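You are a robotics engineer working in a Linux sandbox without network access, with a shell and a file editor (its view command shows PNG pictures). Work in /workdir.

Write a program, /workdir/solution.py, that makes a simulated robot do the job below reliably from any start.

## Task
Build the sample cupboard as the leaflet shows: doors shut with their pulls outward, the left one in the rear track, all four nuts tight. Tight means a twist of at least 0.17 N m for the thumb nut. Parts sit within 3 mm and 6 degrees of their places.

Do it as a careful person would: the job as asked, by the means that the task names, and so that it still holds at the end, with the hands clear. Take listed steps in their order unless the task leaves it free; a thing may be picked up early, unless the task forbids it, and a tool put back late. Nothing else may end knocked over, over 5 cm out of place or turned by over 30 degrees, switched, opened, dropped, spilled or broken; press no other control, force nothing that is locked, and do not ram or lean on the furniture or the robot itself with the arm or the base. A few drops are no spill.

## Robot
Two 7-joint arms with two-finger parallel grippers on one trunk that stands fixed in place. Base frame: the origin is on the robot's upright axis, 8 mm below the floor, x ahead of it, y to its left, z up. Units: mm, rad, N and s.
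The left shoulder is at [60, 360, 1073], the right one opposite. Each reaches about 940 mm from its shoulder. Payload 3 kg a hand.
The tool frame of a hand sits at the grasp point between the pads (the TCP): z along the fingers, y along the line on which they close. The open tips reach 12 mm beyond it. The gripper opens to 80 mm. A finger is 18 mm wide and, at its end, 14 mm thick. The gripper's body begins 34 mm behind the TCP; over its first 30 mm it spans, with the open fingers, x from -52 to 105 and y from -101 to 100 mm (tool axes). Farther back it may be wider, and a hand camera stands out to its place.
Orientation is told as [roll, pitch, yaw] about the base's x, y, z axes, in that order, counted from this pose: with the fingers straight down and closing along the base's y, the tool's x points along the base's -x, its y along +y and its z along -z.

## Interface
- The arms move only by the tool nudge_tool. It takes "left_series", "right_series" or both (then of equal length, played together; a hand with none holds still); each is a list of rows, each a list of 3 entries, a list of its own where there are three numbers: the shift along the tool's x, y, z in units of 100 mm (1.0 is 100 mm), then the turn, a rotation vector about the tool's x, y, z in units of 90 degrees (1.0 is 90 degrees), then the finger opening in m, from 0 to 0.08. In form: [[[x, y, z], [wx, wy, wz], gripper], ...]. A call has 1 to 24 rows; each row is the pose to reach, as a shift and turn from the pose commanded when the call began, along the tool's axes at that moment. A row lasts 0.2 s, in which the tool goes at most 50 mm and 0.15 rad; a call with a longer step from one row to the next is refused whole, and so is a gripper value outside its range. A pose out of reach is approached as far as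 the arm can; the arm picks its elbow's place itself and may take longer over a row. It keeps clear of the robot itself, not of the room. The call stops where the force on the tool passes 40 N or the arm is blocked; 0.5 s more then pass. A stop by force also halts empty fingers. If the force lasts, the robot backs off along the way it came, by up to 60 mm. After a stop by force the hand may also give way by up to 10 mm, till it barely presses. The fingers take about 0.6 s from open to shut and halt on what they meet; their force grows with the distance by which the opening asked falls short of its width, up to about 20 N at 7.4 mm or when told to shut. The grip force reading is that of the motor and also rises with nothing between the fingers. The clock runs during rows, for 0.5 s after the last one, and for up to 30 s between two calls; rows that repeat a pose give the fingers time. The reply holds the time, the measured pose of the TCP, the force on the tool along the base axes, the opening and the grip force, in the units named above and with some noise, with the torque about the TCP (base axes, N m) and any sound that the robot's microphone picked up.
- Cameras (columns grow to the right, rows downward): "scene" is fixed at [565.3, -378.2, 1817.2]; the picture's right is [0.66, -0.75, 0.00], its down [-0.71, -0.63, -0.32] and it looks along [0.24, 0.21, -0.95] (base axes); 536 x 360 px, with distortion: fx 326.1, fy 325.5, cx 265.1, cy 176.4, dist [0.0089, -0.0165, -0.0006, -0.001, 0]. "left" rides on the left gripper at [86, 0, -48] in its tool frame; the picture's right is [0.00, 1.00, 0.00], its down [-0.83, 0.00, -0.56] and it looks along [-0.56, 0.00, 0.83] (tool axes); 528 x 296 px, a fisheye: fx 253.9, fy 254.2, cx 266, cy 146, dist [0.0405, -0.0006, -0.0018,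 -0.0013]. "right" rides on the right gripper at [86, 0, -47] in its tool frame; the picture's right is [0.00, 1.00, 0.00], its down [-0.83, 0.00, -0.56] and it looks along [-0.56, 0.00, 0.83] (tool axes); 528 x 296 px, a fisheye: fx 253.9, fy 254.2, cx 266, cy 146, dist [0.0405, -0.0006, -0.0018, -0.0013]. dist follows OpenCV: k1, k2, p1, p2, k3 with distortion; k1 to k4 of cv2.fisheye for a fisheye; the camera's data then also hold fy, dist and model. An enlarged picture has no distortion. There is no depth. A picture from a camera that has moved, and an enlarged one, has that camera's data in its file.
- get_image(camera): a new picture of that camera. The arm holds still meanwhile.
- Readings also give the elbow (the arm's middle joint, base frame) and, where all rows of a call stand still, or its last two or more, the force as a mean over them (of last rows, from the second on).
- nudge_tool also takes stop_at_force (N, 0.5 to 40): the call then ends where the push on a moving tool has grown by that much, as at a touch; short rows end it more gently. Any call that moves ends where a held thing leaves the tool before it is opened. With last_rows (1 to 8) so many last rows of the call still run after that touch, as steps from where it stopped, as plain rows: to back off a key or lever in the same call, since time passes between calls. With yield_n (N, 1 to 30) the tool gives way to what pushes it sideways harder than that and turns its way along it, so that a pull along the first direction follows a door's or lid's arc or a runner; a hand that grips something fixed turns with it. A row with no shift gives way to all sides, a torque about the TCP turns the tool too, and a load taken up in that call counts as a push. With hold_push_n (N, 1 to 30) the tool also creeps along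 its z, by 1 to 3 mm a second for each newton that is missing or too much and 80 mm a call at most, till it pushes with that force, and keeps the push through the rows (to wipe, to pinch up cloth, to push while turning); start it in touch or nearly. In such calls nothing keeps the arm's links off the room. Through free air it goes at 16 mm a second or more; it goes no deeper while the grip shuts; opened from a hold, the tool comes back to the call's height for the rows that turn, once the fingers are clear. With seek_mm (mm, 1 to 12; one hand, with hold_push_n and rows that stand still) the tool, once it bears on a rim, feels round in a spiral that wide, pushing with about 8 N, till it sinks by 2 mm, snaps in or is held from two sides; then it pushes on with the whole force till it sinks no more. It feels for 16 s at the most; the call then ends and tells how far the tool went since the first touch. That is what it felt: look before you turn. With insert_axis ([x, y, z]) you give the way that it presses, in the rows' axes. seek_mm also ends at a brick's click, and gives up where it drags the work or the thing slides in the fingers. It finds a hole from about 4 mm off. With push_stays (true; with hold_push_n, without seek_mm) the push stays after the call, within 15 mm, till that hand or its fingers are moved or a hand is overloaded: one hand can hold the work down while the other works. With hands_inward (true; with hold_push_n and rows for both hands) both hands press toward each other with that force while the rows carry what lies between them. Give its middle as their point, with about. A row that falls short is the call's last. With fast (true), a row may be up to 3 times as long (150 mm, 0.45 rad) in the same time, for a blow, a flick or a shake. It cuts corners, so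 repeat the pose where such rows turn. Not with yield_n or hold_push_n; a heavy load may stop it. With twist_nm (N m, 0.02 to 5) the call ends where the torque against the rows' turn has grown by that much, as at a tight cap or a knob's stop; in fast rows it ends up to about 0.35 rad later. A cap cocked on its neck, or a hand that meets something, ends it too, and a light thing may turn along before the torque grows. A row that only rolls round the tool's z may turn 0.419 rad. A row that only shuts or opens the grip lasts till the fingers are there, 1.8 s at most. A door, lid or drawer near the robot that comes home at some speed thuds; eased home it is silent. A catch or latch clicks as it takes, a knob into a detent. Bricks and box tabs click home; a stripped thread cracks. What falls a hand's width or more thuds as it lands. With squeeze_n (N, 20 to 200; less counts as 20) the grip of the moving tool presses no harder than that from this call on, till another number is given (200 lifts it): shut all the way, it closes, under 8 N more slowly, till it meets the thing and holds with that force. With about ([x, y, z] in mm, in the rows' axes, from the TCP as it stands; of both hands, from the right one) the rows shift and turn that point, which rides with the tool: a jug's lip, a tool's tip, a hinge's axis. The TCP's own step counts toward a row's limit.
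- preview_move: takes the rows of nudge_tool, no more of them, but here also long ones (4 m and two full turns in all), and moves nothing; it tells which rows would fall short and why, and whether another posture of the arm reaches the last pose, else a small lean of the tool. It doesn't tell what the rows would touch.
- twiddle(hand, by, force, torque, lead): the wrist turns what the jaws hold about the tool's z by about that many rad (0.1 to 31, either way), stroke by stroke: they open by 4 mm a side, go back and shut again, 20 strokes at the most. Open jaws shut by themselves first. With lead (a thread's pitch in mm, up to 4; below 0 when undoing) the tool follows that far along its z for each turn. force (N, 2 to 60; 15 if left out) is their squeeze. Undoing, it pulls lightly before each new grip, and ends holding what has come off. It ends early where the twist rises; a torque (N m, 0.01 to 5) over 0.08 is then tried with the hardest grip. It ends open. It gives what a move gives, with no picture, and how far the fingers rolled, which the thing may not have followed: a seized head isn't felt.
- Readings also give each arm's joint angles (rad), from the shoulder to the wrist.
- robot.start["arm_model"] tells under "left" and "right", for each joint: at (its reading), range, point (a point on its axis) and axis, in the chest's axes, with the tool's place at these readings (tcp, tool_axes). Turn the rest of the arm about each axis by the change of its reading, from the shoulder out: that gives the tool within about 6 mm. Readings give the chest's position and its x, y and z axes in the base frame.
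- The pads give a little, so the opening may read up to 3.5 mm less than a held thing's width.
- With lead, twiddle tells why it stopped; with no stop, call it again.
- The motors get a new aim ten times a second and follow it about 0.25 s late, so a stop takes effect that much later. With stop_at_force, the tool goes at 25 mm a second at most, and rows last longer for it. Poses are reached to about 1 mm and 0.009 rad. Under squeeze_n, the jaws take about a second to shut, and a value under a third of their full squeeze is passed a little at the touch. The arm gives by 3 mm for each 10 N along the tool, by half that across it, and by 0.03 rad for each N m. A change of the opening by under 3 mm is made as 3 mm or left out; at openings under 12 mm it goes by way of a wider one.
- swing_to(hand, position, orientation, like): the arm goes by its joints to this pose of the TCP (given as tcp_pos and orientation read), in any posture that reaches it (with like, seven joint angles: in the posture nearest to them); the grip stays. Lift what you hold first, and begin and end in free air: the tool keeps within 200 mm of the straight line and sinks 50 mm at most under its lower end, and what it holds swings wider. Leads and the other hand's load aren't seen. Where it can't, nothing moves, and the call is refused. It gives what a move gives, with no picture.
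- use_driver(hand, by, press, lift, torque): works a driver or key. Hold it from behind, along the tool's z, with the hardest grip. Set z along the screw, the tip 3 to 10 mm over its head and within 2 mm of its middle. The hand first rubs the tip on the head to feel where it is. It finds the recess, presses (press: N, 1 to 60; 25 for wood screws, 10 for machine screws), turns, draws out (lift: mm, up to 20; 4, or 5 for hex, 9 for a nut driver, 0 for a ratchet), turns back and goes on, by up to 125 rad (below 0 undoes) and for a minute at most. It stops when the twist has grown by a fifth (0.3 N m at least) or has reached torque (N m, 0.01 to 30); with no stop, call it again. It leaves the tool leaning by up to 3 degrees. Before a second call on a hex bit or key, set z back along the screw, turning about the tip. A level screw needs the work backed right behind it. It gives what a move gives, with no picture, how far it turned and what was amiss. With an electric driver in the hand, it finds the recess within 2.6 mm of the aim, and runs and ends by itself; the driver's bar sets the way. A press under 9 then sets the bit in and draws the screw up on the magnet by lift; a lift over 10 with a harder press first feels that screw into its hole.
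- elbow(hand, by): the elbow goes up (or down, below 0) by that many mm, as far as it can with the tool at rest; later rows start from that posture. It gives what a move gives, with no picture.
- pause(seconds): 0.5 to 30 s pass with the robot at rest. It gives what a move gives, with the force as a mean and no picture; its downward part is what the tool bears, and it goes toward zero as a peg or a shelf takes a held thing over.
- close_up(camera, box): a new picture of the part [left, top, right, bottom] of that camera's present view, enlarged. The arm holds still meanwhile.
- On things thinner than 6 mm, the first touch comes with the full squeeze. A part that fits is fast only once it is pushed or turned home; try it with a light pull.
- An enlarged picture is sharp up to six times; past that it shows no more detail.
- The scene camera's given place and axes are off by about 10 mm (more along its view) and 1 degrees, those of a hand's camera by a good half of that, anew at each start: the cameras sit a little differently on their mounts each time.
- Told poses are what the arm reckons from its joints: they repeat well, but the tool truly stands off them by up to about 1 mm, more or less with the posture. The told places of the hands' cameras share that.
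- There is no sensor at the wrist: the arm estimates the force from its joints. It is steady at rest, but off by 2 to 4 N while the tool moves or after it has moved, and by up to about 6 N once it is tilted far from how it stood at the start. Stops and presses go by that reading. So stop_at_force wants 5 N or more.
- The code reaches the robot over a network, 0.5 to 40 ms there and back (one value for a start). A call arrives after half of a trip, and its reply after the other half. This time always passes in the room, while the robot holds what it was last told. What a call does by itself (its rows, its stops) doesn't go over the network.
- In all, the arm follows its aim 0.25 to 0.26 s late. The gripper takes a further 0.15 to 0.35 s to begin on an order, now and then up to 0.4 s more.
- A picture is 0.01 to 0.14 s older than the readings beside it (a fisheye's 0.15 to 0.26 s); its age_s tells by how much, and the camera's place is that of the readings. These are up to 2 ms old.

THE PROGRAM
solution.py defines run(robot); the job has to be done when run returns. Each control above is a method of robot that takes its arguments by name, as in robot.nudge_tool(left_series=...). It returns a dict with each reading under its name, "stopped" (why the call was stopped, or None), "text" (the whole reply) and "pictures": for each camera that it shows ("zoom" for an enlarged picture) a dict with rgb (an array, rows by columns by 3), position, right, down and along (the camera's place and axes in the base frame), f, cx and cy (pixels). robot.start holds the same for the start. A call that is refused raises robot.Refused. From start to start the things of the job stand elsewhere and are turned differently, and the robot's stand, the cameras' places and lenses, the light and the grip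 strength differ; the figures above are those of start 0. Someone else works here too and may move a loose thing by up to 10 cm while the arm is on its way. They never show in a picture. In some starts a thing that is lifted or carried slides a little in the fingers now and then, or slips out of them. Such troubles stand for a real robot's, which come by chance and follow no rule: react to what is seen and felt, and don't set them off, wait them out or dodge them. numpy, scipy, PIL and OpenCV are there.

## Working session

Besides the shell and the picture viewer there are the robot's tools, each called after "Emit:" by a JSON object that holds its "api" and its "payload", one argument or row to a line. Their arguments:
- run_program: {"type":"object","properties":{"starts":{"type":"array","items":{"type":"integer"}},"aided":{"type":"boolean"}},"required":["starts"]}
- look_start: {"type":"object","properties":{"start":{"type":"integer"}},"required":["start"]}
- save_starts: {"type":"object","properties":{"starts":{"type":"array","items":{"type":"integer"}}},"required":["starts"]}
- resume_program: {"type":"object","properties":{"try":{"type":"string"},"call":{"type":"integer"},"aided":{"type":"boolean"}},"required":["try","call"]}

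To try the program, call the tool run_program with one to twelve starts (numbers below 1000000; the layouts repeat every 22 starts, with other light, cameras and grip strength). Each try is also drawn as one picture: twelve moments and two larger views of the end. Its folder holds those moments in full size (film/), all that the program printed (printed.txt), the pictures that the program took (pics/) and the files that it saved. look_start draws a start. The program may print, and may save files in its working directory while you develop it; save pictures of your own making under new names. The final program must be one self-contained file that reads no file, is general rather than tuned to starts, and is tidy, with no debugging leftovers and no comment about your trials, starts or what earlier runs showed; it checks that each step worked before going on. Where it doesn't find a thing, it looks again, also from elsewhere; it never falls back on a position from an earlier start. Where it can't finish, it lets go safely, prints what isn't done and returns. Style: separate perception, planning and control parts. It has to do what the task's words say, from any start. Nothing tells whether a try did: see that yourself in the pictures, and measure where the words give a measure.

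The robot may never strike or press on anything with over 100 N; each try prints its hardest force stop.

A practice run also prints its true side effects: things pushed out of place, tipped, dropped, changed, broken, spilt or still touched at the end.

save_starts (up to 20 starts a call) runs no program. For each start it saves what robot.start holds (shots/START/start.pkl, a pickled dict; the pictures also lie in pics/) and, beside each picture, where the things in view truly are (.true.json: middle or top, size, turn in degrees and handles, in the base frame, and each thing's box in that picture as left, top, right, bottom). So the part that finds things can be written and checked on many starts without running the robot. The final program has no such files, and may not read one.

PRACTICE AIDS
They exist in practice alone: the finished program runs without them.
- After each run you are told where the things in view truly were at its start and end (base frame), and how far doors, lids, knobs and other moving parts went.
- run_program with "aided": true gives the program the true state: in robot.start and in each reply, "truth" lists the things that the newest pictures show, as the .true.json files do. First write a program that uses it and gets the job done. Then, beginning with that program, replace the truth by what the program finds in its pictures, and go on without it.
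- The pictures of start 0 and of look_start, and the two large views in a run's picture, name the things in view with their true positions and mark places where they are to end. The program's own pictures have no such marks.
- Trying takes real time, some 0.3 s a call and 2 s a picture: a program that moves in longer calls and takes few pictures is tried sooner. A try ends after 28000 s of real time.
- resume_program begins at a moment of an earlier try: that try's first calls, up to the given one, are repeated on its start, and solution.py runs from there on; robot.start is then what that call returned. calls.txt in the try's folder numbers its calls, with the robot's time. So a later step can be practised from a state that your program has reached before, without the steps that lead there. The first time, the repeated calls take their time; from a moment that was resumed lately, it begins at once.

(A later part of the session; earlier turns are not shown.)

Emit:
{"api": "run_program", "payload": {
  "starts": [198,199,200,201,202,203,204,205,206,207,208,209],
  "aided": true
}}

```text
start 198: the program ran to its end; ended at 1989 s after 1375 calls; force stops 0; side effects: none; picture: runs/036_start198/film.png
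truly, at the start (base frame, mm): cupboard base middle [741.0, -80.0, 832.0], turned 90.0 degrees; corner post middle [648.0, -310.0, 825.0], turned -84.0 degrees; corner post middle [708.0, -303.0, 825.0], turned -84.0 degrees; corner post middle [767.0, -297.0, 825.0], turned -84.0 degrees; corner post middle [827.0, -290.0, 825.0], turned -84.0 degrees; back panel middle [886.0, 240.0, 821.0], turned -94.0 degrees; side panel middle [751.0, 169.0, 821.0], turned -94.0 degrees; sliding door middle [766.0, 310.0, 820.0], turned -94.0 degrees; side panel middle [813.0, 165.0, 821.0], turned -94.0 degrees; sliding door middle [828.0, 306.0, 820.0], turned -94.0 degrees; divider panel middle [698.0, 223.0, 791.0], turned -94.0 degrees; lipped shelf middle [905.0, -84.0, 760.0], turned -96.0 degrees; cupboard top middle [792.0, -472.0, 781.0], turned 179.0 degrees; thumb nut middle [612.0, 65.0, 756.0], turned 121.0 degrees; thumb nut middle [632.0, -10.0, 756.0], turned -81.0 degrees; thumb nut middle [606.0, -98.0, 756.0], turned -122.0 degrees
truly, at the end (base frame, mm): cupboard base middle [632.0, -56.0, 832.0], turned 87.0 degrees; corner post middle [585.0, 82.0, 829.0], turned -2.0 degrees; corner post middle [680.0, -194.0, 829.0], turned -93.0 degrees; corner post middle [694.0, 76.0, 829.0], turned 87.0 degrees; corner post middle [570.0, -188.0, 829.0], turned -4.0 degrees; back panel middle [578.0, -53.0, 828.0], turned -93.0 degrees; side panel middle [640.0, 73.0, 828.0], turned -3.0 degrees; sliding door middle [696.0, -1.0, 829.0], turned -93.0 degrees; side panel middle [625.0, -185.0, 828.0], turned 177.0 degrees; sliding door middle [679.0, -114.0, 829.0], turned 87.0 degrees; divider panel middle [634.0, -56.0, 798.0], turned -3.0 degrees; lipped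 shelf middle [631.0, -58.0, 844.0], turned 87.0 degrees; cupboard top middle [633.0, -56.0, 913.0], turned 87.0 degrees; thumb nut middle [695.0, 76.0, 912.0], turned 51.0 degrees; thumb nut middle [585.0, 82.0, 912.0], turned 176.0 degrees; thumb nut middle [680.0, -194.0, 912.0], turned -138.0 degrees
The cupboard is built.

start 199: the program ran to its end; ended at 1944 s after 1323 calls; force stops 0; side effects: none; picture: runs/036_start199/film.png
truly, at the start (base frame, mm): cupboard base middle [700.0, -54.0, 823.0], turned -91.0 degrees; corner post middle [563.0, -280.0, 815.0], turned -98.0 degrees; corner post middle [623.0, -288.0, 815.0], turned -98.0 degrees; corner post middle [682.0, -296.0, 815.0], turned -98.0 degrees; corner post middle [741.0, -305.0, 815.0], turned -98.0 degrees; back panel middle [815.0, 253.0, 812.0], turned -94.0 degrees; side panel middle [679.0, 183.0, 812.0], turned -94.0 degrees; sliding door middle [696.0, 324.0, 810.0], turned -94.0 degrees; side panel middle [741.0, 179.0, 812.0], turned -94.0 degrees; sliding door middle [758.0, 320.0, 810.0], turned -94.0 degrees; divider panel middle [627.0, 238.0, 781.0], turned -94.0 degrees; lipped shelf middle [843.0, -48.0, 750.0], turned -95.0 degrees; cupboard top middle [675.0, -460.0, 771.0], turned 157.0 degrees; thumb nut middle [569.0, 112.0, 746.0], turned 36.0 degrees; thumb nut middle [575.0, -45.0, 746.0], turned -94.0 degrees; thumb nut middle [541.0, -112.0, 746.0], turned 177.0 degrees
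truly, at the end (base frame, mm): cupboard base middle [592.0, -46.0, 823.0], turned -96.0 degrees; corner post middle [524.0, -175.0, 819.0], turned -7.0 degrees; corner post middle [633.0, -186.0, 819.0], turned -98.0 degrees; corner post middle [551.0, 94.0, 819.0], turned -6.0 degrees; corner post middle [661.0, 83.0, 819.0], turned -6.0 degrees; back panel middle [647.0, -51.0, 819.0], turned -96.0 degrees; side panel middle [579.0, -174.0, 819.0], turned 175.0 degrees; sliding door middle [549.0, 17.0, 819.0], turned -96.0 degrees; side panel middle [606.0, 82.0, 819.0], turned -6.0 degrees; sliding door middle [526.0, -96.0, 819.0], turned 84.0 degrees; divider panel middle [592.0, -46.0, 788.0], turned 174.0 degrees; lipped shelf middle [594.0, -47.0, 835.0], turned -96.0 degrees; cupboard top middle [592.0, -46.0, 903.0], turned -96.0 degrees; thumb nut middle [633.0, -186.0, 902.0], turned 154.0 degrees; thumb nut middle [524.0, -175.0, 902.0], turned -112.0 degrees; thumb nut middle [661.0, 82.0, 902.0], turned -79.0 degrees
The cupboard is built.

start 200: the program ran to its end; ended at 2002 s after 1362 calls; force stops 0; side effects: none; picture: runs/036_start200/film.png
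truly, at the start (base frame, mm): cupboard base middle [714.0, 8.0, 832.0], turned -94.0 degrees; corner post middle [666.0, -248.0, 824.0], turned -80.0 degrees; corner post middle [725.0, -237.0, 824.0], turned -80.0 degrees; corner post middle [784.0, -227.0, 824.0], turned -80.0 degrees; corner post middle [843.0, -216.0, 824.0], turned -80.0 degrees; back panel middle [878.0, 344.0, 821.0], turned -79.0 degrees; side panel middle [766.0, 241.0, 821.0], turned -79.0 degrees; sliding door middle [745.0, 381.0, 819.0], turned -79.0 degrees; side panel middle [827.0, 253.0, 821.0], turned -79.0 degrees; sliding door middle [806.0, 393.0, 819.0], turned -79.0 degrees; divider panel middle [702.0, 279.0, 790.0], turned -79.0 degrees; lipped shelf middle [858.0, 9.0, 759.0], turned -94.0 degrees; cupboard top middle [699.0, -389.0, 780.0], turned -177.0 degrees; thumb nut middle [600.0, 205.0, 755.0], turned 133.0 degrees; thumb nut middle [590.0, 114.0, 755.0], turned 12.0 degrees; thumb nut middle [568.0, -104.0, 755.0], turned -163.0 degrees
truly, at the end (base frame, mm): cupboard base middle [618.0, -9.0, 832.0], turned -95.0 degrees; corner post middle [574.0, 130.0, 828.0], turned -95.0 degrees; corner post middle [683.0, 121.0, 828.0], turned 85.0 degrees; corner post middle [662.0, -148.0, 828.0], turned -1.0 degrees; corner post middle [552.0, -139.0, 828.0], turned -8.0 degrees; back panel middle [672.0, -14.0, 828.0], turned -95.0 degrees; side panel middle [608.0, -138.0, 828.0], turned 176.0 degrees; sliding door middle [573.0, 51.0, 828.0], turned -95.0 degrees; side panel middle [628.0, 120.0, 828.0], turned -5.0 degrees; sliding door middle [552.0, -61.0, 828.0], turned 85.0 degrees; divider panel middle [617.0, -9.0, 797.0], turned 176.0 degrees;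 lipped shelf middle [618.0, -9.0, 844.0], turned -95.0 degrees; cupboard top middle [618.0, -9.0, 912.0], turned -95.0 degrees; thumb nut middle [662.0, -148.0, 911.0], turned 68.0 degrees; thumb nut middle [683.0, 121.0, 911.0], turned -60.0 degrees; thumb nut middle [552.0, -139.0, 911.0], turned 177.0 degrees
The cupboard is built.

start 201: the program ran to its end; ended at 2025 s after 1347 calls; force stops 0; side effects: none; picture: runs/036_start201/film.png
truly, at the start (base frame, mm): cupboard base middle [697.0, 224.0, 815.0], turned -74.0 degrees; corner post middle [659.0, 14.0, 808.0], turned -76.0 degrees; corner post middle [717.0, 28.0, 808.0], turned -76.0 degrees; corner post middle [775.0, 42.0, 808.0], turned -76.0 degrees; corner post middle [834.0, 56.0, 808.0], turned -76.0 degrees; back panel middle [705.0, 606.0, 805.0], turned -82.0 degrees; side panel middle [586.0, 509.0, 805.0], turned -82.0 degrees; sliding door middle [573.0, 651.0, 803.0], turned -82.0 degrees; side panel middle [648.0, 518.0, 805.0], turned -82.0 degrees; sliding door middle [635.0, 659.0, 803.0], turned -82.0 degrees; divider panel middle [524.0, 552.0, 774.0], turned -82.0 degrees; lipped shelf middle [844.0, 310.0, 743.0], turned -73.0 degrees; cupboard top middle [811.0, -121.0, 764.0], turned 176.0 degrees; thumb nut middle [524.0, 369.0, 739.0], turned 6.0 degrees; thumb nut middle [594.0, 408.0, 739.0], turned -50.0 degrees; thumb nut middle [558.0, 256.0, 739.0], turned 66.0 degrees
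truly, at the end (base frame, mm): cupboard base middle [592.0, 197.0, 815.0], turned -79.0 degrees; corner post middle [672.0, 74.0, 812.0], turned -80.0 degrees; corner post middle [620.0, 340.0, 812.0], turned -169.0 degrees; corner post middle [512.0, 319.0, 812.0], turned 102.0 degrees; corner post middle [563.0, 54.0, 812.0], turned 11.0 degrees; back panel middle [647.0, 207.0, 812.0], turned -79.0 degrees; side panel middle [617.0, 70.0, 812.0], turned -169.0 degrees; sliding door middle [543.0, 128.0, 812.0], turned 101.0 degrees; side panel middle [566.0, 324.0, 812.0], turned 11.0 degrees; sliding door middle [533.0, 242.0, 812.0], turned -79.0 degrees; divider panel middle [591.0, 196.0, 781.0], turned -169.0 degrees; lipped shelf middle [592.0, 196.0, 828.0], turned -79.0 degrees; cupboard top middle [591.0, 197.0, 896.0], turned -79.0 degrees; thumb nut middle [512.0, 319.0, 895.0], turned -88.0 degrees; thumb nut middle [563.0, 54.0, 895.0], turned -153.0 degrees; thumb nut middle [671.0, 75.0, 895.0], turned -31.0 degrees
The cupboard is built.

start 202: the program ran to its end; ended at 498 s after 387 calls; force stops 0; side effects: cab nut2 on the floor; picture: runs/036_start202/film.png
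truly, at the start (base frame, mm): cupboard base middle [593.0, -25.0, 831.0], turned -99.0 degrees; corner post middle [540.0, -276.0, 823.0], turned -96.0 degrees; corner post middle [600.0, -282.0, 823.0], turned -96.0 degrees; corner post middle [659.0, -288.0, 823.0], turned -96.0 degrees; corner post middle [719.0, -295.0, 823.0], turned -96.0 degrees; back panel middle [826.0, 248.0, 820.0], turned -103.0 degrees; side panel middle [681.0, 200.0, 820.0], turned -103.0 degrees; sliding door middle [720.0, 337.0, 818.0], turned -103.0 degrees; side panel middle [741.0, 186.0, 820.0], turned -103.0 degrees; sliding door middle [780.0, 323.0, 818.0], turned -103.0 degrees; divider panel middle [638.0, 262.0, 789.0], turned -103.0 degrees; lipped shelf middle [747.0, -78.0, 758.0], turned -109.0 degrees; cupboard top middle [564.0, -409.0, 779.0], turned 173.0 degrees; thumb nut middle [487.0, 155.0, 754.0], turned 82.0 degrees; thumb nut middle [486.0, 4.0, 754.0], turned -20.0 degrees; thumb nut middle [462.0, -140.0, 754.0], turned 84.0 degrees
truly, at the end (base frame, mm): 
Stopped, as the thumb nut lies another way than supposed. Not done: rear left post, rear right post, front left post, front right post, back panel, left side panel, right side panel, divider, shelf, left door, right door, top, rear left nut, rear right nut, front left nut, front right nut.

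start 203: the program ran to its end; ended at 1920 s after 1298 calls; force stops 0; side effects: none; picture: runs/036_start203/film.png
truly, at the start (base frame, mm): cupboard base middle [577.0, -193.0, 816.0], turned -102.0 degrees; corner post middle [400.0, -384.0, 809.0], turned -101.0 degrees; corner post middle [459.0, -396.0, 809.0], turned -101.0 degrees; corner post middle [517.0, -408.0, 809.0], turned -101.0 degrees; corner post middle [576.0, -420.0, 809.0], turned -101.0 degrees; back panel middle [743.0, 140.0, 805.0], turned -88.0 degrees; side panel middle [616.0, 56.0, 805.0], turned -88.0 degrees; sliding door middle [617.0, 198.0, 804.0], turned -88.0 degrees; side panel middle [678.0, 58.0, 805.0], turned -88.0 degrees; sliding door middle [679.0, 200.0, 804.0], turned -88.0 degrees; divider panel middle [558.0, 105.0, 775.0], turned -88.0 degrees; lipped shelf middle [721.0, -264.0, 744.0], turned -110.0 degrees; cupboard top middle [497.0, -563.0, 765.0], turned 170.0 degrees; thumb nut middle [484.0, -64.0, 740.0], turned 52.0 degrees; thumb nut middle [485.0, -125.0, 740.0], turned -92.0 degrees; thumb nut middle [429.0, -192.0, 740.0], turned -162.0 degrees
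truly, at the end (base frame, mm): cupboard base middle [479.0, -171.0, 816.0], turned -103.0 degrees; corner post middle [456.0, -26.0, 813.0], turned -14.0 degrees; corner post middle [502.0, -315.0, 813.0], turned -101.0 degrees; corner post middle [395.0, -290.0, 813.0], turned -103.0 degrees; back panel middle [532.0, -183.0, 812.0], turned -103.0 degrees; side panel middle [508.0, -45.0, 812.0], turned -13.0 degrees; sliding door middle [444.0, -103.0, 813.0], turned -103.0 degrees; side panel middle [450.0, -297.0, 812.0], turned 167.0 degrees; sliding door middle [407.0, -212.0, 813.0], turned 77.0 degrees; divider panel middle [479.0, -171.0, 782.0], turned 167.0 degrees; lipped shelf middle [480.0, -170.0, 828.0], turned -103.0 degrees; cupboard top middle [480.0, -170.0, 897.0], turned -103.0 degrees; thumb nut middle [502.0, -315.0, 896.0], turned -154.0 degrees; thumb nut middle [395.0, -290.0, 896.0], turned -79.0 degrees; thumb nut middle [456.0, -27.0, 896.0], turned -49.0 degrees; thumb nut middle [563.0, -52.0, 896.0], turned -119.0 degrees
The cupboard is built.

start 204: the program ran to its end; ended at 2148 s after 1365 calls; force stops 0; side effects: none; picture: runs/036_start204/film.png
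truly, at the start (base frame, mm): cupboard base middle [607.0, 161.0, 834.0], turned -81.0 degrees; corner post middle [569.0, -92.0, 826.0], turned -90.0 degrees; corner post middle [629.0, -92.0, 826.0], turned -90.0 degrees; corner post middle [689.0, -92.0, 826.0], turned -90.0 degrees; corner post middle [749.0, -92.0, 826.0], turned -90.0 degrees; back panel middle [695.0, 475.0, 823.0], turned -86.0 degrees; side panel middle [571.0, 385.0, 823.0], turned -86.0 degrees; sliding door middle [566.0, 527.0, 821.0], turned -86.0 degrees; side panel middle [633.0, 390.0, 823.0], turned -86.0 degrees; sliding door middle [628.0, 532.0, 821.0], turned -86.0 degrees; divider panel middle [511.0, 431.0, 792.0], turned -86.0 degrees; lipped shelf middle [738.0, 156.0, 761.0], turned -82.0 degrees; cupboard top middle [729.0, -235.0, 782.0], turned -165.0 degrees; thumb nut middle [446.0, 233.0, 757.0], turned 169.0 degrees; thumb nut middle [466.0, 184.0, 757.0], turned -20.0 degrees; thumb nut middle [419.0, 168.0, 757.0], turned -85.0 degrees
truly, at the end (base frame, mm): cupboard base middle [488.0, 124.0, 834.0], turned -81.0 degrees; corner post middle [562.0, -1.0, 830.0], turned -80.0 degrees; corner post middle [413.0, 249.0, 830.0], turned -172.0 degrees; corner post middle [522.0, 265.0, 830.0], turned 9.0 degrees; corner post middle [454.0, -18.0, 830.0], turned -81.0 degrees; back panel middle [542.0, 132.0, 830.0], turned -81.0 degrees; side panel middle [507.0, -4.0, 830.0], turned -171.0 degrees; sliding door middle [437.0, 57.0, 830.0], turned 99.0 degrees; side panel middle [468.0, 251.0, 830.0], turned 8.0 degrees; sliding door middle [431.0, 173.0, 830.0], turned -81.0 degrees; divider panel middle [487.0, 124.0, 799.0], turned -171.0 degrees; lipped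 shelf middle [488.0, 124.0, 846.0], turned -82.0 degrees; cupboard top middle [489.0, 124.0, 914.0], turned -81.0 degrees; thumb nut middle [522.0, 266.0, 913.0], turned 76.0 degrees; thumb nut middle [454.0, -18.0, 913.0], turned -67.0 degrees; thumb nut middle [563.0, -1.0, 913.0], turned 173.0 degrees
The cupboard is built.

start 205: the program ran to its end; ended at 2014 s after 1330 calls; force stops 0; side effects: none; picture: runs/036_start205/film.png
truly, at the start (base frame, mm): cupboard base middle [627.0, 83.0, 827.0], turned -77.0 degrees; corner post middle [585.0, -166.0, 819.0], turned -71.0 degrees; corner post middle [642.0, -146.0, 819.0], turned -71.0 degrees; corner post middle [699.0, -126.0, 819.0], turned -71.0 degrees; corner post middle [755.0, -107.0, 819.0], turned -71.0 degrees; back panel middle [592.0, 455.0, 816.0], turned -62.0 degrees; side panel middle [515.0, 323.0, 816.0], turned -62.0 degrees; sliding door middle [453.0, 451.0, 814.0], turned -62.0 degrees; side panel middle [570.0, 352.0, 816.0], turned -62.0 degrees; sliding door middle [508.0, 480.0, 814.0], turned -62.0 degrees; divider panel middle [442.0, 340.0, 785.0], turned -62.0 degrees; lipped shelf middle [753.0, 129.0, 754.0], turned -80.0 degrees; cupboard top middle [711.0, -289.0, 775.0], turned -173.0 degrees; thumb nut middle [485.0, 212.0, 750.0], turned 128.0 degrees; thumb nut middle [477.0, 150.0, 750.0], turned -124.0 degrees; thumb nut middle [496.0, 92.0, 750.0], turned 72.0 degrees
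truly, at the end (base frame, mm): cupboard base middle [524.0, 60.0, 827.0], turned -77.0 degrees; corner post middle [440.0, 179.0, 823.0], turned 14.0 degrees; corner post middle [547.0, 204.0, 823.0], turned -77.0 degrees; corner post middle [501.0, -84.0, 823.0], turned 13.0 degrees; corner post middle [609.0, -59.0, 823.0], turned -76.0 degrees; back panel middle [578.0, 72.0, 823.0], turned -77.0 degrees; side panel middle [553.0, -66.0, 823.0], turned -167.0 degrees; sliding door middle [478.0, -9.0, 823.0], turned 103.0 degrees; side panel middle [496.0, 187.0, 823.0], turned 13.0 degrees; sliding door middle [464.0, 104.0, 823.0], turned -77.0 degrees; divider panel middle [524.0, 60.0, 792.0], turned -167.0 degrees; lipped shelf middle [524.0, 61.0, 839.0], turned -77.0 degrees; cupboard top middle [525.0, 60.0, 907.0], turned -77.0 degrees; thumb nut middle [440.0, 179.0, 906.0], turned -123.0 degrees; thumb nut middle [609.0, -59.0, 906.0], turned -76.0 degrees; thumb nut middle [501.0, -84.0, 906.0], turned 64.0 degrees
The cupboard is built.

start 206: the program ran to its end; ended at 1940 s after 1291 calls; force stops 0; side effects: none; picture: runs/036_start206/film.png
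truly, at the start (base frame, mm): cupboard base middle [725.0, 74.0, 817.0], turned -86.0 degrees; corner post middle [653.0, -151.0, 809.0], turned -85.0 degrees; corner post middle [713.0, -146.0, 809.0], turned -85.0 degrees; corner post middle [772.0, -141.0, 809.0], turned -85.0 degrees; corner post middle [832.0, -135.0, 809.0], turned -85.0 degrees; back panel middle [860.0, 422.0, 806.0], turned -95.0 degrees; side panel middle [724.0, 353.0, 806.0], turned -95.0 degrees; sliding door middle [742.0, 494.0, 804.0], turned -95.0 degrees; side panel middle [786.0, 348.0, 806.0], turned -95.0 degrees; sliding door middle [804.0, 489.0, 804.0], turned -95.0 degrees; divider panel middle [672.0, 408.0, 775.0], turned -95.0 degrees; lipped shelf middle [857.0, 120.0, 744.0], turned -86.0 degrees; cupboard top middle [759.0, -263.0, 765.0], turned -177.0 degrees; thumb nut middle [596.0, 240.0, 740.0], turned -115.0 degrees; thumb nut middle [611.0, 133.0, 740.0], turned -79.0 degrees; thumb nut middle [556.0, 61.0, 740.0], turned 10.0 degrees
truly, at the end (base frame, mm): cupboard base middle [601.0, 66.0, 817.0], turned -85.0 degrees; corner post middle [645.0, 204.0, 813.0], turned 6.0 degrees; corner post middle [667.0, -64.0, 813.0], turned -86.0 degrees; corner post middle [536.0, 196.0, 813.0], turned 4.0 degrees; corner post middle [557.0, -73.0, 813.0], turned -176.0 degrees; back panel middle [657.0, 70.0, 813.0], turned -85.0 degrees; side panel middle [611.0, -63.0, 813.0], turned -175.0 degrees; sliding door middle [548.0, 118.0, 813.0], turned -85.0 degrees; side panel middle [591.0, 194.0, 813.0], turned 5.0 degrees; sliding door middle [545.0, 3.0, 813.0], turned 95.0 degrees; divider panel middle [600.0, 65.0, 782.0], turned -175.0 degrees; lipped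 shelf middle [603.0, 65.0, 829.0], turned -85.0 degrees; cupboard top middle [602.0, 66.0, 897.0], turned -85.0 degrees; thumb nut middle [667.0, -64.0, 896.0], turned -128.0 degrees; thumb nut middle [645.0, 205.0, 896.0], turned -137.0 degrees; thumb nut middle [536.0, 196.0, 896.0], turned 48.0 degrees
The cupboard is built.

start 207: the program ran to its end; ended at 2078 s after 1360 calls; force stops 0; side effects: none; picture: runs/036_start207/film.png
truly, at the start (base frame, mm): cupboard base middle [740.0, -52.0, 815.0], turned -99.0 degrees; corner post middle [625.0, -262.0, 808.0], turned -97.0 degrees; corner post middle [684.0, -269.0, 808.0], turned -97.0 degrees; corner post middle [744.0, -277.0, 808.0], turned -97.0 degrees; corner post middle [803.0, -285.0, 808.0], turned -97.0 degrees; back panel middle [901.0, 294.0, 804.0], turned -86.0 degrees; side panel middle [777.0, 205.0, 804.0], turned -86.0 degrees; sliding door middle [773.0, 347.0, 803.0], turned -86.0 degrees; side panel middle [839.0, 210.0, 804.0], turned -86.0 degrees; sliding door middle [835.0, 352.0, 803.0], turned -86.0 degrees; divider panel middle [718.0, 251.0, 774.0], turned -86.0 degrees; lipped shelf middle [903.0, -89.0, 743.0], turned -95.0 degrees; cupboard top middle [731.0, -468.0, 764.0], turned -178.0 degrees; thumb nut middle [586.0, 51.0, 739.0], turned -34.0 degrees; thumb nut middle [604.0, -7.0, 739.0], turned 101.0 degrees; thumb nut middle [612.0, -102.0, 739.0], turned -83.0 degrees
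truly, at the end (base frame, mm): cupboard base middle [649.0, -23.0, 815.0], turned -95.0 degrees; corner post middle [605.0, 116.0, 812.0], turned -95.0 degrees; corner post middle [693.0, -162.0, 812.0], turned -95.0 degrees; corner post middle [715.0, 106.0, 812.0], turned 85.0 degrees; corner post middle [583.0, -153.0, 812.0], turned -94.0 degrees; back panel middle [704.0, -28.0, 811.0], turned -95.0 degrees; side panel middle [638.0, -152.0, 811.0], turned 175.0 degrees; sliding door middle [605.0, 38.0, 812.0], turned -95.0 degrees; side panel middle [660.0, 105.0, 811.0], turned -5.0 degrees; sliding door middle [584.0, -75.0, 812.0], turned 85.0 degrees; divider panel middle [649.0, -23.0, 781.0], turned 175.0 degrees; lipped shelf middle [649.0, -22.0, 827.0], turned 85.0 degrees; cupboard top middle [649.0, -23.0, 896.0], turned -95.0 degrees; thumb nut middle [606.0, 116.0, 895.0], turned -51.0 degrees; thumb nut middle [715.0, 106.0, 895.0], turned 78.0 degrees; thumb nut middle [583.0, -153.0, 895.0], turned -18.0 degrees
The cupboard is built.

start 208: the program ran to its end; ended at 2020 s after 1335 calls; force stops 0; side effects: none; picture: runs/036_start208/film.png
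truly, at the start (base frame, mm): cupboard base middle [660.0, 159.0, 833.0], turned -81.0 degrees; corner post middle [681.0, -71.0, 826.0], turned -76.0 degrees; corner post middle [739.0, -56.0, 826.0], turned -76.0 degrees; corner post middle [797.0, -42.0, 826.0], turned -76.0 degrees; corner post middle [855.0, -27.0, 826.0], turned -76.0 degrees; back panel middle [735.0, 506.0, 822.0], turned -74.0 degrees; side panel middle [632.0, 392.0, 822.0], turned -74.0 degrees; sliding door middle [598.0, 530.0, 821.0], turned -74.0 degrees; side panel middle [692.0, 410.0, 822.0], turned -74.0 degrees; sliding door middle [658.0, 548.0, 821.0], turned -74.0 degrees; divider panel middle [565.0, 424.0, 792.0], turned -74.0 degrees; lipped shelf middle [802.0, 153.0, 761.0], turned -76.0 degrees; cupboard top middle [760.0, -257.0, 782.0], turned -161.0 degrees; thumb nut middle [465.0, 333.0, 757.0], turned -164.0 degrees; thumb nut middle [523.0, 104.0, 757.0], turned 81.0 degrees; thumb nut middle [564.0, 50.0, 757.0], turned -92.0 degrees
truly, at the end (base frame, mm): cupboard base middle [550.0, 118.0, 833.0], turned -78.0 degrees; corner post middle [467.0, 238.0, 830.0], turned 12.0 degrees; corner post middle [575.0, 262.0, 830.0], turned 12.0 degrees; corner post middle [633.0, -3.0, 830.0], turned 13.0 degrees; corner post middle [525.0, -26.0, 830.0], turned 12.0 degrees; back panel middle [604.0, 130.0, 829.0], turned -78.0 degrees; side panel middle [522.0, 244.0, 829.0], turned 13.0 degrees; sliding door middle [490.0, 164.0, 830.0], turned -78.0 degrees; side panel middle [577.0, -9.0, 829.0], turned -168.0 degrees; sliding door middle [503.0, 49.0, 830.0], turned 102.0 degrees; divider panel middle [550.0, 117.0, 799.0], turned -168.0 degrees; lipped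 shelf middle [550.0, 116.0, 845.0], turned -78.0 degrees; cupboard top middle [551.0, 118.0, 914.0], turned -78.0 degrees; thumb nut middle [468.0, 238.0, 913.0], turned 52.0 degrees; thumb nut middle [525.0, -26.0, 913.0], turned 79.0 degrees; thumb nut middle [575.0, 262.0, 913.0], turned 46.0 degrees
The cupboard is built.

start 209: the program ran to its end; ended at 2059 s after 1364 calls; force stops 0; side effects: none; picture: runs/036_start209/film.png
truly, at the start (base frame, mm): cupboard base middle [655.0, 217.0, 831.0], turned -76.0 degrees; corner post middle [651.0, 6.0, 823.0], turned -77.0 degrees; corner post middle [710.0, 20.0, 823.0], turned -77.0 degrees; corner post middle [768.0, 33.0, 823.0], turned -77.0 degrees; corner post middle [827.0, 46.0, 823.0], turned -77.0 degrees; back panel middle [685.0, 636.0, 820.0], turned -69.0 degrees; side panel middle [592.0, 515.0, 820.0], turned -69.0 degrees; sliding door middle [547.0, 649.0, 818.0], turned -69.0 degrees; side panel middle [650.0, 537.0, 820.0], turned -69.0 degrees; sliding door middle [604.0, 672.0, 818.0], turned -69.0 degrees; divider panel middle [522.0, 541.0, 789.0], turned -69.0 degrees; lipped shelf middle [849.0, 270.0, 758.0], turned -73.0 degrees; cupboard top middle [838.0, -119.0, 779.0], turned -157.0 degrees; thumb nut middle [588.0, 426.0, 754.0], turned -103.0 degrees; thumb nut middle [497.0, 281.0, 754.0], turned -37.0 degrees; thumb nut middle [539.0, 145.0, 754.0], turned 23.0 degrees
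truly, at the end (base frame, mm): cupboard base middle [562.0, 214.0, 831.0], turned -73.0 degrees; corner post middle [655.0, 102.0, 827.0], turned -71.0 degrees; corner post middle [574.0, 359.0, 827.0], turned -162.0 degrees; corner post middle [469.0, 327.0, 827.0], turned 17.0 degrees; corner post middle [550.0, 69.0, 827.0], turned 17.0 degrees; back panel middle [614.0, 230.0, 827.0], turned -73.0 degrees; side panel middle [523.0, 337.0, 827.0], turned 17.0 degrees; sliding door middle [498.0, 253.0, 827.0], turned -73.0 degrees; side panel middle [600.0, 91.0, 827.0], turned -163.0 degrees; sliding door middle [521.0, 141.0, 827.0], turned 107.0 degrees; divider panel middle [561.0, 214.0, 796.0], turned -163.0 degrees; lipped shelf middle [562.0, 214.0, 843.0], turned -72.0 degrees; cupboard top middle [563.0, 214.0, 911.0], turned -73.0 degrees; thumb nut middle [655.0, 102.0, 910.0], turned -103.0 degrees; thumb nut middle [550.0, 69.0, 910.0], turned -72.0 degrees; thumb nut middle [574.0, 360.0, 910.0], turned -69.0 degrees
The cupboard is built.
```

```bash
cd /workdir; for s in runs/036*; do echo $s; W=150 dev/d $(basename $s) "TROUBLE|SLIP|SHORT|found" | head -8; done; W=170 dev/d 036_start202 | head -70
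```

```text
runs/036_start198
87 SLIP (583.9 -207.9 779.1|-0.000 0.000 y-0.17) (583.9 -207.3 749.6|0.000 -0.000 y0.00)
87 TROUBLE the thumb nut slipped out of the fingers advance>make_room>put_aside>shift>take>rise>move>follow><genexpr>>_drive>check_hold
100 found thumb nut (583.9 -207.3 749.6|0.000 -0.000 y0.00) (584.5 -208.0 749.0|-0.000 -0.000 y-0.00)
260 SLIP (694.6 74.4 798.7|0.001 -0.002 y176.27) (765.4 -297.3 760.6|0.006 -0.000 y6.07)
997 TROUBLE the left arm was stopped on its way advance>finish>tighten>reach_nut>go_over>make_way>go><genexpr>>try_to_go>travel
runs/036_start199
753 TROUBLE the thumb nut isn't where it was advance>fill>insert>take>grasp>measure
771 found thumb nut (799.0 -370.7 738.7|0.000 0.000 y-140.42) (712.4 -372.6 740.0|0.000 -0.000 y-0.00)
runs/036_start200
482 TROUBLE lower
1202 TROUBLE the thumb nut isn't where it was advance>fill>insert>take>grasp>measure
1215 found thumb nut (585.5 441.4 748.4|0.000 -0.000 y-3.92) (603.9 371.8 748.3|-0.000 0.000 y0.00)
runs/036_start201
runs/036_start202
92 SLIP (415.7 -245.7 827.1|-0.002 0.003 y-103.00) (461.1 -140.8 747.6|0.000 0.000 y0.00)
92 TROUBLE the thumb nut slipped out of the fingers advance>make_room>put_aside>shift>set_down>go_over>go><genexpr>>try_to_go>travel>follow><genexpr>>
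280 TROUBLE the thumb nut is nowhere to be seen search
297 SLIP (486.3 2.8 777.6|-0.001 -0.004 y0.22) (486.4 2.7 747.7|0.000 -0.000 y0.00)
297 TROUBLE the thumb nut slipped out of the fingers advance>make_room>put_aside>shift>take>move>follow><genexpr>>_drive>check_hold
316 found thumb nut (486.4 2.7 747.7|0.000 -0.000 y0.00) (460.3 31.3 763.8|-0.000 -0.000 y180.00)
323 TROUBLE the thumb nut lies another way than supposed advance>make_room>put_aside>shift>take>grasp>measure
337 TROUBLE the thumb nut lies another way than supposed advance>make_room>put_aside>shift>take>grasp>measure
runs/036_start203
runs/036_start204
runs/036_start205
125 TROUBLE the thumb nut isn't where it was advance>make_room>put_aside>shift>take>grasp>measure
142 found thumb nut (496.2 91.6 742.2|0.000 -0.000 y0.00) (486.2 179.2 742.9|0.000 -0.000 y0.00)
runs/036_start206
runs/036_start207
185 TROUBLE the shelf isn't between the fingers advance>make_room>put_aside>shift>take>grasp
197 found shelf (902.6 -88.5 730.2|0.000 -0.002 y85.27) (877.4 -41.9 730.0|-0.003 -0.001 y84.55)
runs/036_start208
729 TROUBLE lower
runs/036_start209
0 swivel left 1 8 8
3 swivel left 1 1 1
31 swivel left 2 9 9
50 calibrated left 6 0.77 (592.6 -24.5 746.3|0.002 -0.002 y-98.63) [7.51 3.64 0.03 -3.76 -4.47 -5.17]
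77 calibrated right 6 0.84 (592.0 -24.8 746.6|0.003 -0.001 y-98.86) [3.29 -0.95 2.89 7.28 0.35 2.79]
77 candidate rack (734.5 270.0 746.1|0.002 -0.001 y-103.56) 0.77
77 candidate rack (734.7 270.1 746.2|-0.001 0.001 y-103.56) 0.74
77 candidate rack (727.6 239.8 746.3|-0.003 0.001 y-103.52) 0.46
77 candidate stand (626.9 -284.7 746.0|0.002 -0.000 y-6.13) 0.85
77 candidate stand (567.6 -279.1 746.3|0.000 0.000 y176.60) 0.47
77 candidate stand (684.3 -290.6 746.4|-0.000 0.000 y174.11) 0.61
77 candidate stand (746.1 -296.8 746.5|-0.001 0.000 y-5.71) 0.47
77 candidate shelf (745.5 -77.4 744.6|-0.000 -0.001 y-108.87) 0.85
77 candidate shelf (745.5 -77.4 744.6|-0.000 -0.001 y71.15) 0.85
77 candidate shelf (996.6 -27.9 746.3|0.001 0.000 y0.63) 0.09
77 candidate shelf (549.1 -369.8 746.2|0.000 -0.000 y172.45) 0.4
77 candidate shelf (662.5 291.6 746.3|0.001 0.000 y76.43) 0.0
77 candidate shelf (483.7 -360.9 746.6|-0.000 0.000 y-7.64) 0.25
77 candidate shelf (539.4 -441.2 746.2|0.001 -0.000 y172.37) 0.32
77 candidate shelf (598.7 -376.5 746.5|-0.002 0.000 y-7.46) 0.41
77 candidate top (561.3 -407.5 759.5|0.004 0.001 y-7.68) 0.84
77 candidate top (491.8 -398.3 760.3|-0.000 0.001 y-7.35) 0.31
77 candidate top (885.7 -253.1 759.8|0.006 0.000 y-112.67) 0.41
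77 candidate top (918.6 -163.9 760.0|-0.002 0.001 y-112.27) 0.42
77 candidate top (561.3 -407.5 759.5|0.004 0.001 y172.31) 0.82
77 candidate top (1055.8 -121.9 760.5|-0.001 -0.000 y159.82) 0.32
77 candidate top (1016.5 -108.0 760.7|-0.001 -0.000 y-21.31) 0.3
77 candidate top (424.4 -776.8 760.4|-0.000 0.001 y-11.49) 0.3
77 rests (381.0 -87.0 746.4|0.000 0.000 y0.00) 0.3 0.38 1.6
77 rests (369.0 -33.0 746.4|0.000 0.000 y0.00) 0.24 0.42 1.6
77 rests (477.0 381.0 746.4|0.000 0.000 y0.00) 0.31 0.45 1.6
77 rests (1014.0 93.0 746.4|0.000 0.000 y0.00) 0.11 0.13 1.6
77 candidate thumb nut (460.2 -138.9 746.9|0.000 0.000 y-0.00) 0.87
77 candidate thumb nut (485.2 5.4 746.1|0.000 -0.000 y0.00) 0.86
77 candidate thumb nut (469.6 -240.2 745.0|0.000 0.000 y0.00) 0.84
77 candidate thumb nut (469.4 -239.3 745.9|0.000 -0.000 y0.00) 0.83
77 candidate thumb nut (485.4 156.1 746.7|0.000 -0.000 y-0.00) 0.83
77 candidate thumb nut (356.3 -36.2 759.7|0.989 0.149 y-178.11) 0.36
77 candidate thumb nut (391.6 -90.3 746.0|0.000 0.000 y-0.00) 0.18
77 candidate thumb nut (458.8 395.5 758.2|0.702 -0.712 y108.16) 0.17
77 candidate thumb nut (1013.7 97.2 746.4|-0.000 -0.000 y0.00) 0.0
77 aside (460.2 -138.9 746.9|0.000 0.000 y-0.00) (415.8 -245.2 746.4|0.000 0.000 y-102.87)
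77 take thumb nut right 1.09 (-0.4 0.6 13.9|-0.164 0.246 y123.75) 2
77 swivel left 3 1 1
84 measured thumb nut 0.78 [0.96 -1.98 0.7 -0. -0.02 0.]
88 gripped 24.0 [0. 0.4 0.3]
89 lifted 24.0 [-1.4 0.4 -0.9]
92 SLIP (415.7 -245.7 827.1|-0.002 0.003 y-103.00) (461.1 -140.8 747.6|0.000 0.000 y0.00)
92 TROUBLE the thumb nut slipped out of the fingers advance>make_room>put_aside>shift>set_down>go_over>go><genexpr>>try_to_go>travel>follow><genexpr>>_drive>check_hold
98 station right 0 3.0 23
105 rests (495.0 -615.0 746.4|0.000 0.000 y0.00) 0.4 0.45 1.6
105 rests (408.0 -423.0 746.4|0.000 0.000 y0.00) 0.35 0.61 1.6
105 rests (414.0 -378.0 746.4|0.000 0.000 y0.00) 0.4 0.61 1.6
105 candidate thumb nut (486.5 -609.2 745.4|-0.000 -0.000 y-0.00) 0.04
105 candidate thumb nut (414.5 -434.4 758.5|0.127 0.992 y172.27) 0.0
105 candidate thumb nut (420.8 -388.2 758.4|0.147 0.989 y-129.66) 0.0
105 rests (609.0 -171.0 761.6|0.000 0.000 y0.00) 0.53 0.66 1.6
105 rests (546.0 -129.0 761.6|0.000 0.000 y0.00) 0.55 0.53 3.1
105 rests (549.0 -114.0 761.6|0.000 0.000 y0.00) 0.33 0.41 1.6
105 candidate thumb nut (618.8 -172.1 774.0|-0.223 0.975 y116.45) 0.0
105 candidate thumb nut (542.1 -129.3 761.5|-0.000 -0.000 y0.00) 0.0
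105 candidate thumb nut (543.3 -121.1 761.1|0.000 -0.000 y-0.00) 0.0
105 rests (495.0 -468.0 768.8|0.000 0.000 y0.00) 0.33 0.59 1.6
105 rests (534.0 -402.0 768.8|0.000 0.000 y0.00) 0.47 0.64 1.6
105 rests (417.0 -435.0 768.8|0.000 0.000 y0.00) 0.33 0.49 1.6
105 candidate thumb nut (487.8 -482.0 781.1|0.815 0.579 y121.87) 0.0
105 candidate thumb nut (517.2 -406.4 780.3|0.963 0.270 y-47.18) 0.0
105 candidate thumb nut (398.3 -438.5 780.5|0.946 0.325 y20.68) 0.0
107 station right 90 2.9 22
114 rests (375.0 -267.0 746.4|0.000 0.000 y0.00) 0.37 0.51 1.6
```

View /workdir/runs/036_start202/film.png

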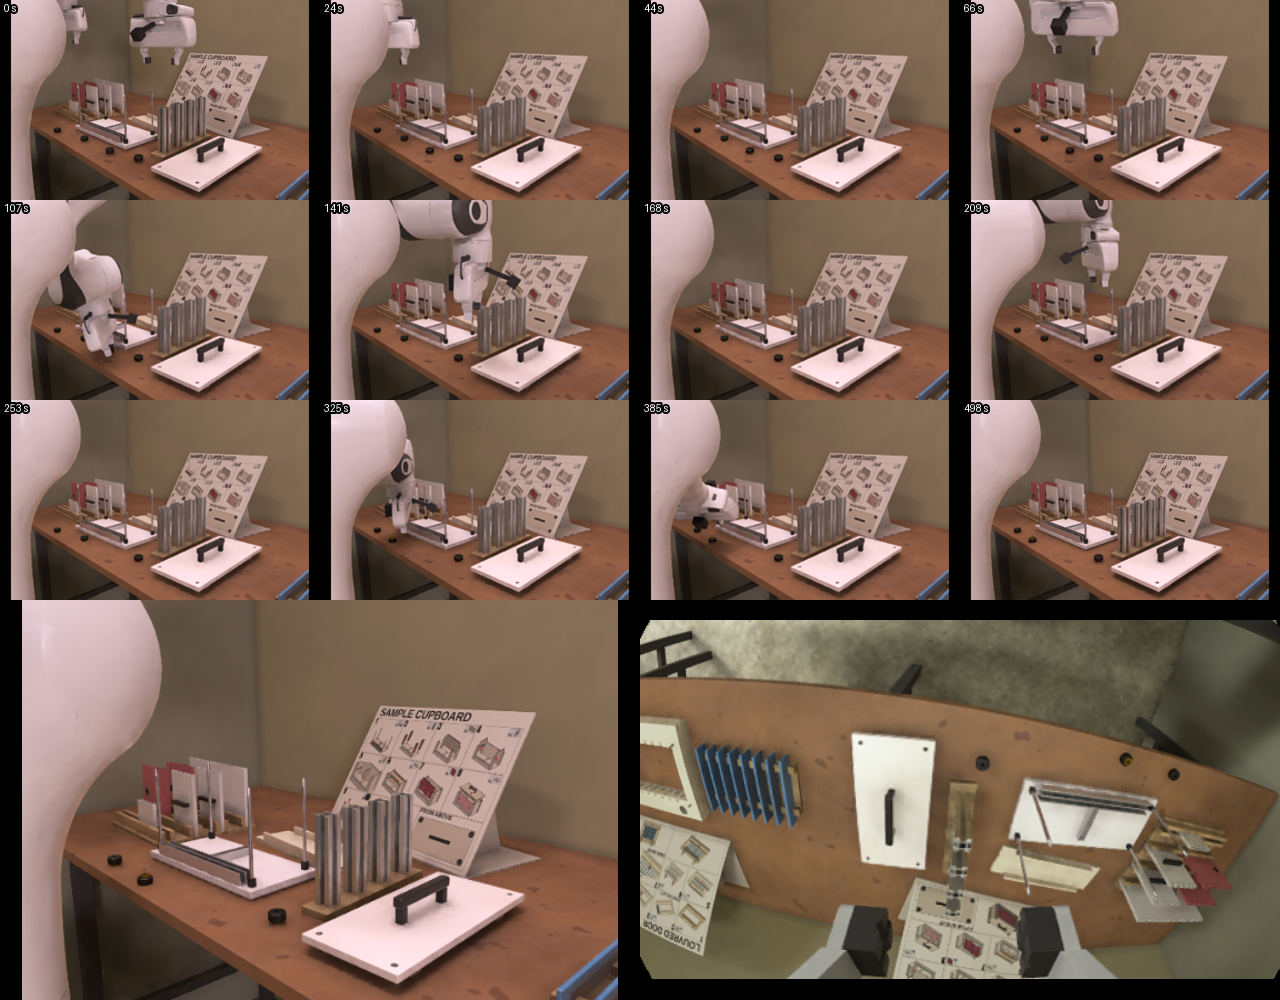

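```bash
cd /workdir && W=170 dev/d 036_start202 | grep -v "rests\|candidate" | sed -n '12,75p'; sed -n '/^def fit_nut/,/^def take_stock/p' src/30_search.py
```

```text
92 SLIP (415.7 -245.7 827.1|-0.002 0.003 y-103.00) (461.1 -140.8 747.6|0.000 0.000 y0.00)
92 TROUBLE the thumb nut slipped out of the fingers advance>make_room>put_aside>shift>set_down>go_over>go><genexpr>>try_to_go>travel>follow><genexpr>>_drive>check_hold
98 station right 0 3.0 23
107 station right 90 2.9 22
114 swivel right 2 20 20
118 swivel right 1 1 1
125 station left 225 2.8 10
136 station left 315 2.9 9
149 station right 210 1.9 23
168 swivel right 6 2 2
176 station right 300 1.9 22
191 station left 15 0.9 12
199 swivel left 4 12 12
205 station left 270 0.5 11
280 TROUBLE the thumb nut is nowhere to be seen search
284 aside (485.2 5.4 746.1|0.000 -0.000 y0.00) (788.3 -215.8 746.4|0.000 0.000 y-147.87)
284 take thumb nut right 0.33 (0.0 0.0 12.0|0.000 0.000 y135.00) 0
292 measured thumb nut 0.8 [1.12 -2.68 1.53 0.02 0.05 0.]
296 gripped 22.6 [-0.3 0.6 -0.7]
297 SLIP (486.3 2.8 777.6|-0.001 -0.004 y0.22) (486.4 2.7 747.7|0.000 -0.000 y0.00)
297 TROUBLE the thumb nut slipped out of the fingers advance>make_room>put_aside>shift>take>move>follow><genexpr>>_drive>check_hold
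309 station left 165 3.6 23
316 found thumb nut (486.4 2.7 747.7|0.000 -0.000 y0.00) (460.3 31.3 763.8|-0.000 -0.000 y180.00)
316 aside (460.3 31.3 763.8|-0.000 -0.000 y180.00) (586.3 436.0 762.1|-0.789 -0.496 y152.47)
316 take thumb nut left 0.13 (1.5 -0.9 0.3|0.610 -0.378 y-31.76) -7
316 swivel left 3 9 9
323 measured thumb nut 0.81 [1.15 0.18 16.3 0. 3141.59 0.]
323 TROUBLE the thumb nut lies another way than supposed advance>make_room>put_aside>shift>take>grasp>measure
327 aside (459.2 31.4 747.5|0.000 0.000 y-0.00) (788.3 -215.8 746.4|0.000 0.000 y-102.87)
327 take thumb nut right 0.33 (0.0 0.0 12.0|0.000 0.000 y90.00) 0
337 measured thumb nut 0.89 [-0.74 -2.22 16.78 0. -3141.55 -0.04]
337 TROUBLE the thumb nut lies another way than supposed advance>make_room>put_aside>shift>take>grasp>measure
341 aside (458.4 29.2 764.3|-0.000 -0.000 y180.00) (586.3 436.0 762.1|-0.789 -0.496 y152.47)
341 take thumb nut left 0.13 (1.5 -0.9 0.3|0.610 -0.378 y-31.76) -7
351 measured thumb nut 0.83 [-1.07 2.37 16.27 0. -3141.59 -0.01]
351 TROUBLE the thumb nut lies another way than supposed advance>make_room>put_aside>shift>take>grasp>measure
355 aside (459.5 31.6 748.0|0.000 0.000 y-0.00) (788.3 -215.8 746.4|0.000 0.000 y-102.87)
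355 take thumb nut right 0.33 (0.0 0.0 12.0|0.000 0.000 y90.00) 0
365 measured thumb nut 0.9 [-0.98 -2.49 16.59 -0. -3141.56 -0.05]
365 TROUBLE the thumb nut lies another way than supposed advance>make_room>put_aside>shift>take>grasp>measure
369 aside (458.5 29.1 764.6|-0.000 0.000 y180.00) (586.3 436.0 762.1|-0.789 -0.496 y152.47)
369 take thumb nut left 0.13 (1.5 -0.9 0.3|0.610 -0.378 y-31.76) -7
379 measured thumb nut 0.82 [-1.13 2.68 16.34 -0. -3141.59 -0.01]
379 TROUBLE the thumb nut lies another way than supposed advance>make_room>put_aside>shift>take>grasp>measure
387 end
def fit_nut(place, views, others):
    """Measures a nut with its footing near a place, whichever way it rests."""
    def resting(rest, turns):
        sigma = (3, 3, 0.7, 1e-3, 1e-3, 0.25 if turns > 1 else 1e-3)
        return confirm(NUT, [place @ at(yaw=yaw) for yaw in even_turns(turns)], views, sigma, others, rest)[0]

    standing = resting(NUT_RESTS[0], 1)
    if standing.score > NUT_SEEN + 0.15:
        return standing
    fallen = max(resting(NUT_RESTS[1], 8), resting(NUT_RESTS[2], 1), key=lambda fit: fit.score)
    dbg("  rests", ps(place), round(standing.score, 2), round(fallen.score, 2), round(tilt_of(fallen.pose), 1))  #DBG
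    return fallen if fallen.score > standing.score + 0.1 else standing


def facing_evidence(body, views, others=()):
    """Above zero where the body's front is as supposed, below zero where it is turned round."""
    evidence = 0.0
    for sign, frame in ((1, body.pose), (-1, body.pose @ HALF_TURN)):
        for view in views:
            outline = Outline(Body(TELLTALES[body.shape], frame), view, without(others, body))
            if len(outline):
                outline.find_edges(4)
                into = inverse(frame)
                open_ = ~body.shape.hides(apply(into, outline.points), apply(into, view.pose[:3, 3]), -0.1)
                found = outline.matches(np.zeros(len(outline)), 0.9)[1]
                evidence += sign * ((found - 0.35) * outline.count ** -0.5)[open_].sum()
    return evidence


def find_base(views, table):
    """The base, in views of a camera that isn't calibrated yet, over a table of about that height."""
    places = [place for level in (table - 20, table, table + 20)
              for place in Chart(views, level).search([Body(BASE, at())], 2)]
    fit = confirm(BASE, places + [place @ HALF_TURN for place in places], views, (6, 6, 8, 0.012, 0.012, 0.03))[0]
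    return Body(BASE, upright(fit.pose)) if fit.score > SEEN else None


def find_group(chart, group, others, least=SEEN - 0.1):
    """The bodies of a group that comes together, or None where they aren't seen well enough."""
    best, found = least, None
    candidates = ([Body(body.shape, place @ body.pose) for body in group] for place in chart.search(group, 30))
    for bodies in itertools.islice((bodies for bodies in candidates if clearance(bodies, others) > -8), 3 + 5 // len(group)):
        fits = [confirm(body.shape, [body.pose], chart.views, ON_TABLE, without([*bodies, *others], body))[0]
                for body in bodies]
        shift = at(*np.median([(fit.pose - body.pose)[:3, 3] for fit, body in zip(fits, bodies)], axis=0))
        for fit, body in zip(fits, bodies):
            body.pose = fit.pose if distance(fit.pose, shift @ body.pose)[0] < 8 else shift @ body.pose
        scores = [fit.score for fit in fits]
        dbg("  candidate", bodies[0].shape.name, ps(bodies[0].pose), round((np.mean(scores) + min(scores)) / 2, 2))  #DBG
        if (np.mean(scores) + min(scores)) / 2 > best:
            best, found = (np.mean(scores) + min(scores)) / 2, bodies
    return found


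def find_leaflet(views, shelf, corner, others):
    """The leaflet, which leans behind the shelf."""
    behind = placed(corner @ at(yaw=-np.pi / 2), shelf.pose[:3, 3]) @ at(y=100)
    fits = [locate(Body(LEAFLET, foot @ LEANING_LEAFLET.pose), views, (45, 30, 1, 0.003, 0.001, 0.07), others, foot)
            for foot in (behind @ at(x=x) for x in (-120, 0, 120))]
    fit = max(fits, key=lambda fit: fit.score)
    return Body(LEAFLET, fit.pose) if fit.score > SEEN else None


def find_nuts(chart, count, others, within):
    """Up to so many nuts at places that pass the test within, apart from the other bodies."""
    places = (place for place in chart.dull_spots(150)
              if within(place[:3, 3]) and clearance([Body(NUT, place)], others) > -7
              and any(view.sees(place[None, :3, 3] + 10 * UP, others)[0] for view in chart.views))
    fits = [fit_nut(place, chart.views, others) for place in itertools.islice(places, count and 2 * count + 1)]
    nuts = []
    for fit in fits:
        nut = Body(NUT, fit.pose)
        fit.score *= max((dullness(nut, view, others) for view in best_views(nut, chart.views)), default=0.0)
    for fit in sorted(fits, key=lambda fit: -fit.score):
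        dbg("  candidate", "thumb nut", ps(fit.pose), round(fit.score, 2))  #DBG
        if fit.score > NUT_SEEN and clearance([Body(NUT, fit.pose)], [*others, *nuts]) > -3:
            nuts.append(Body(NUT, fit.pose))
    return nuts[:count]


def take_stock(scene, tiles, far_views):
```

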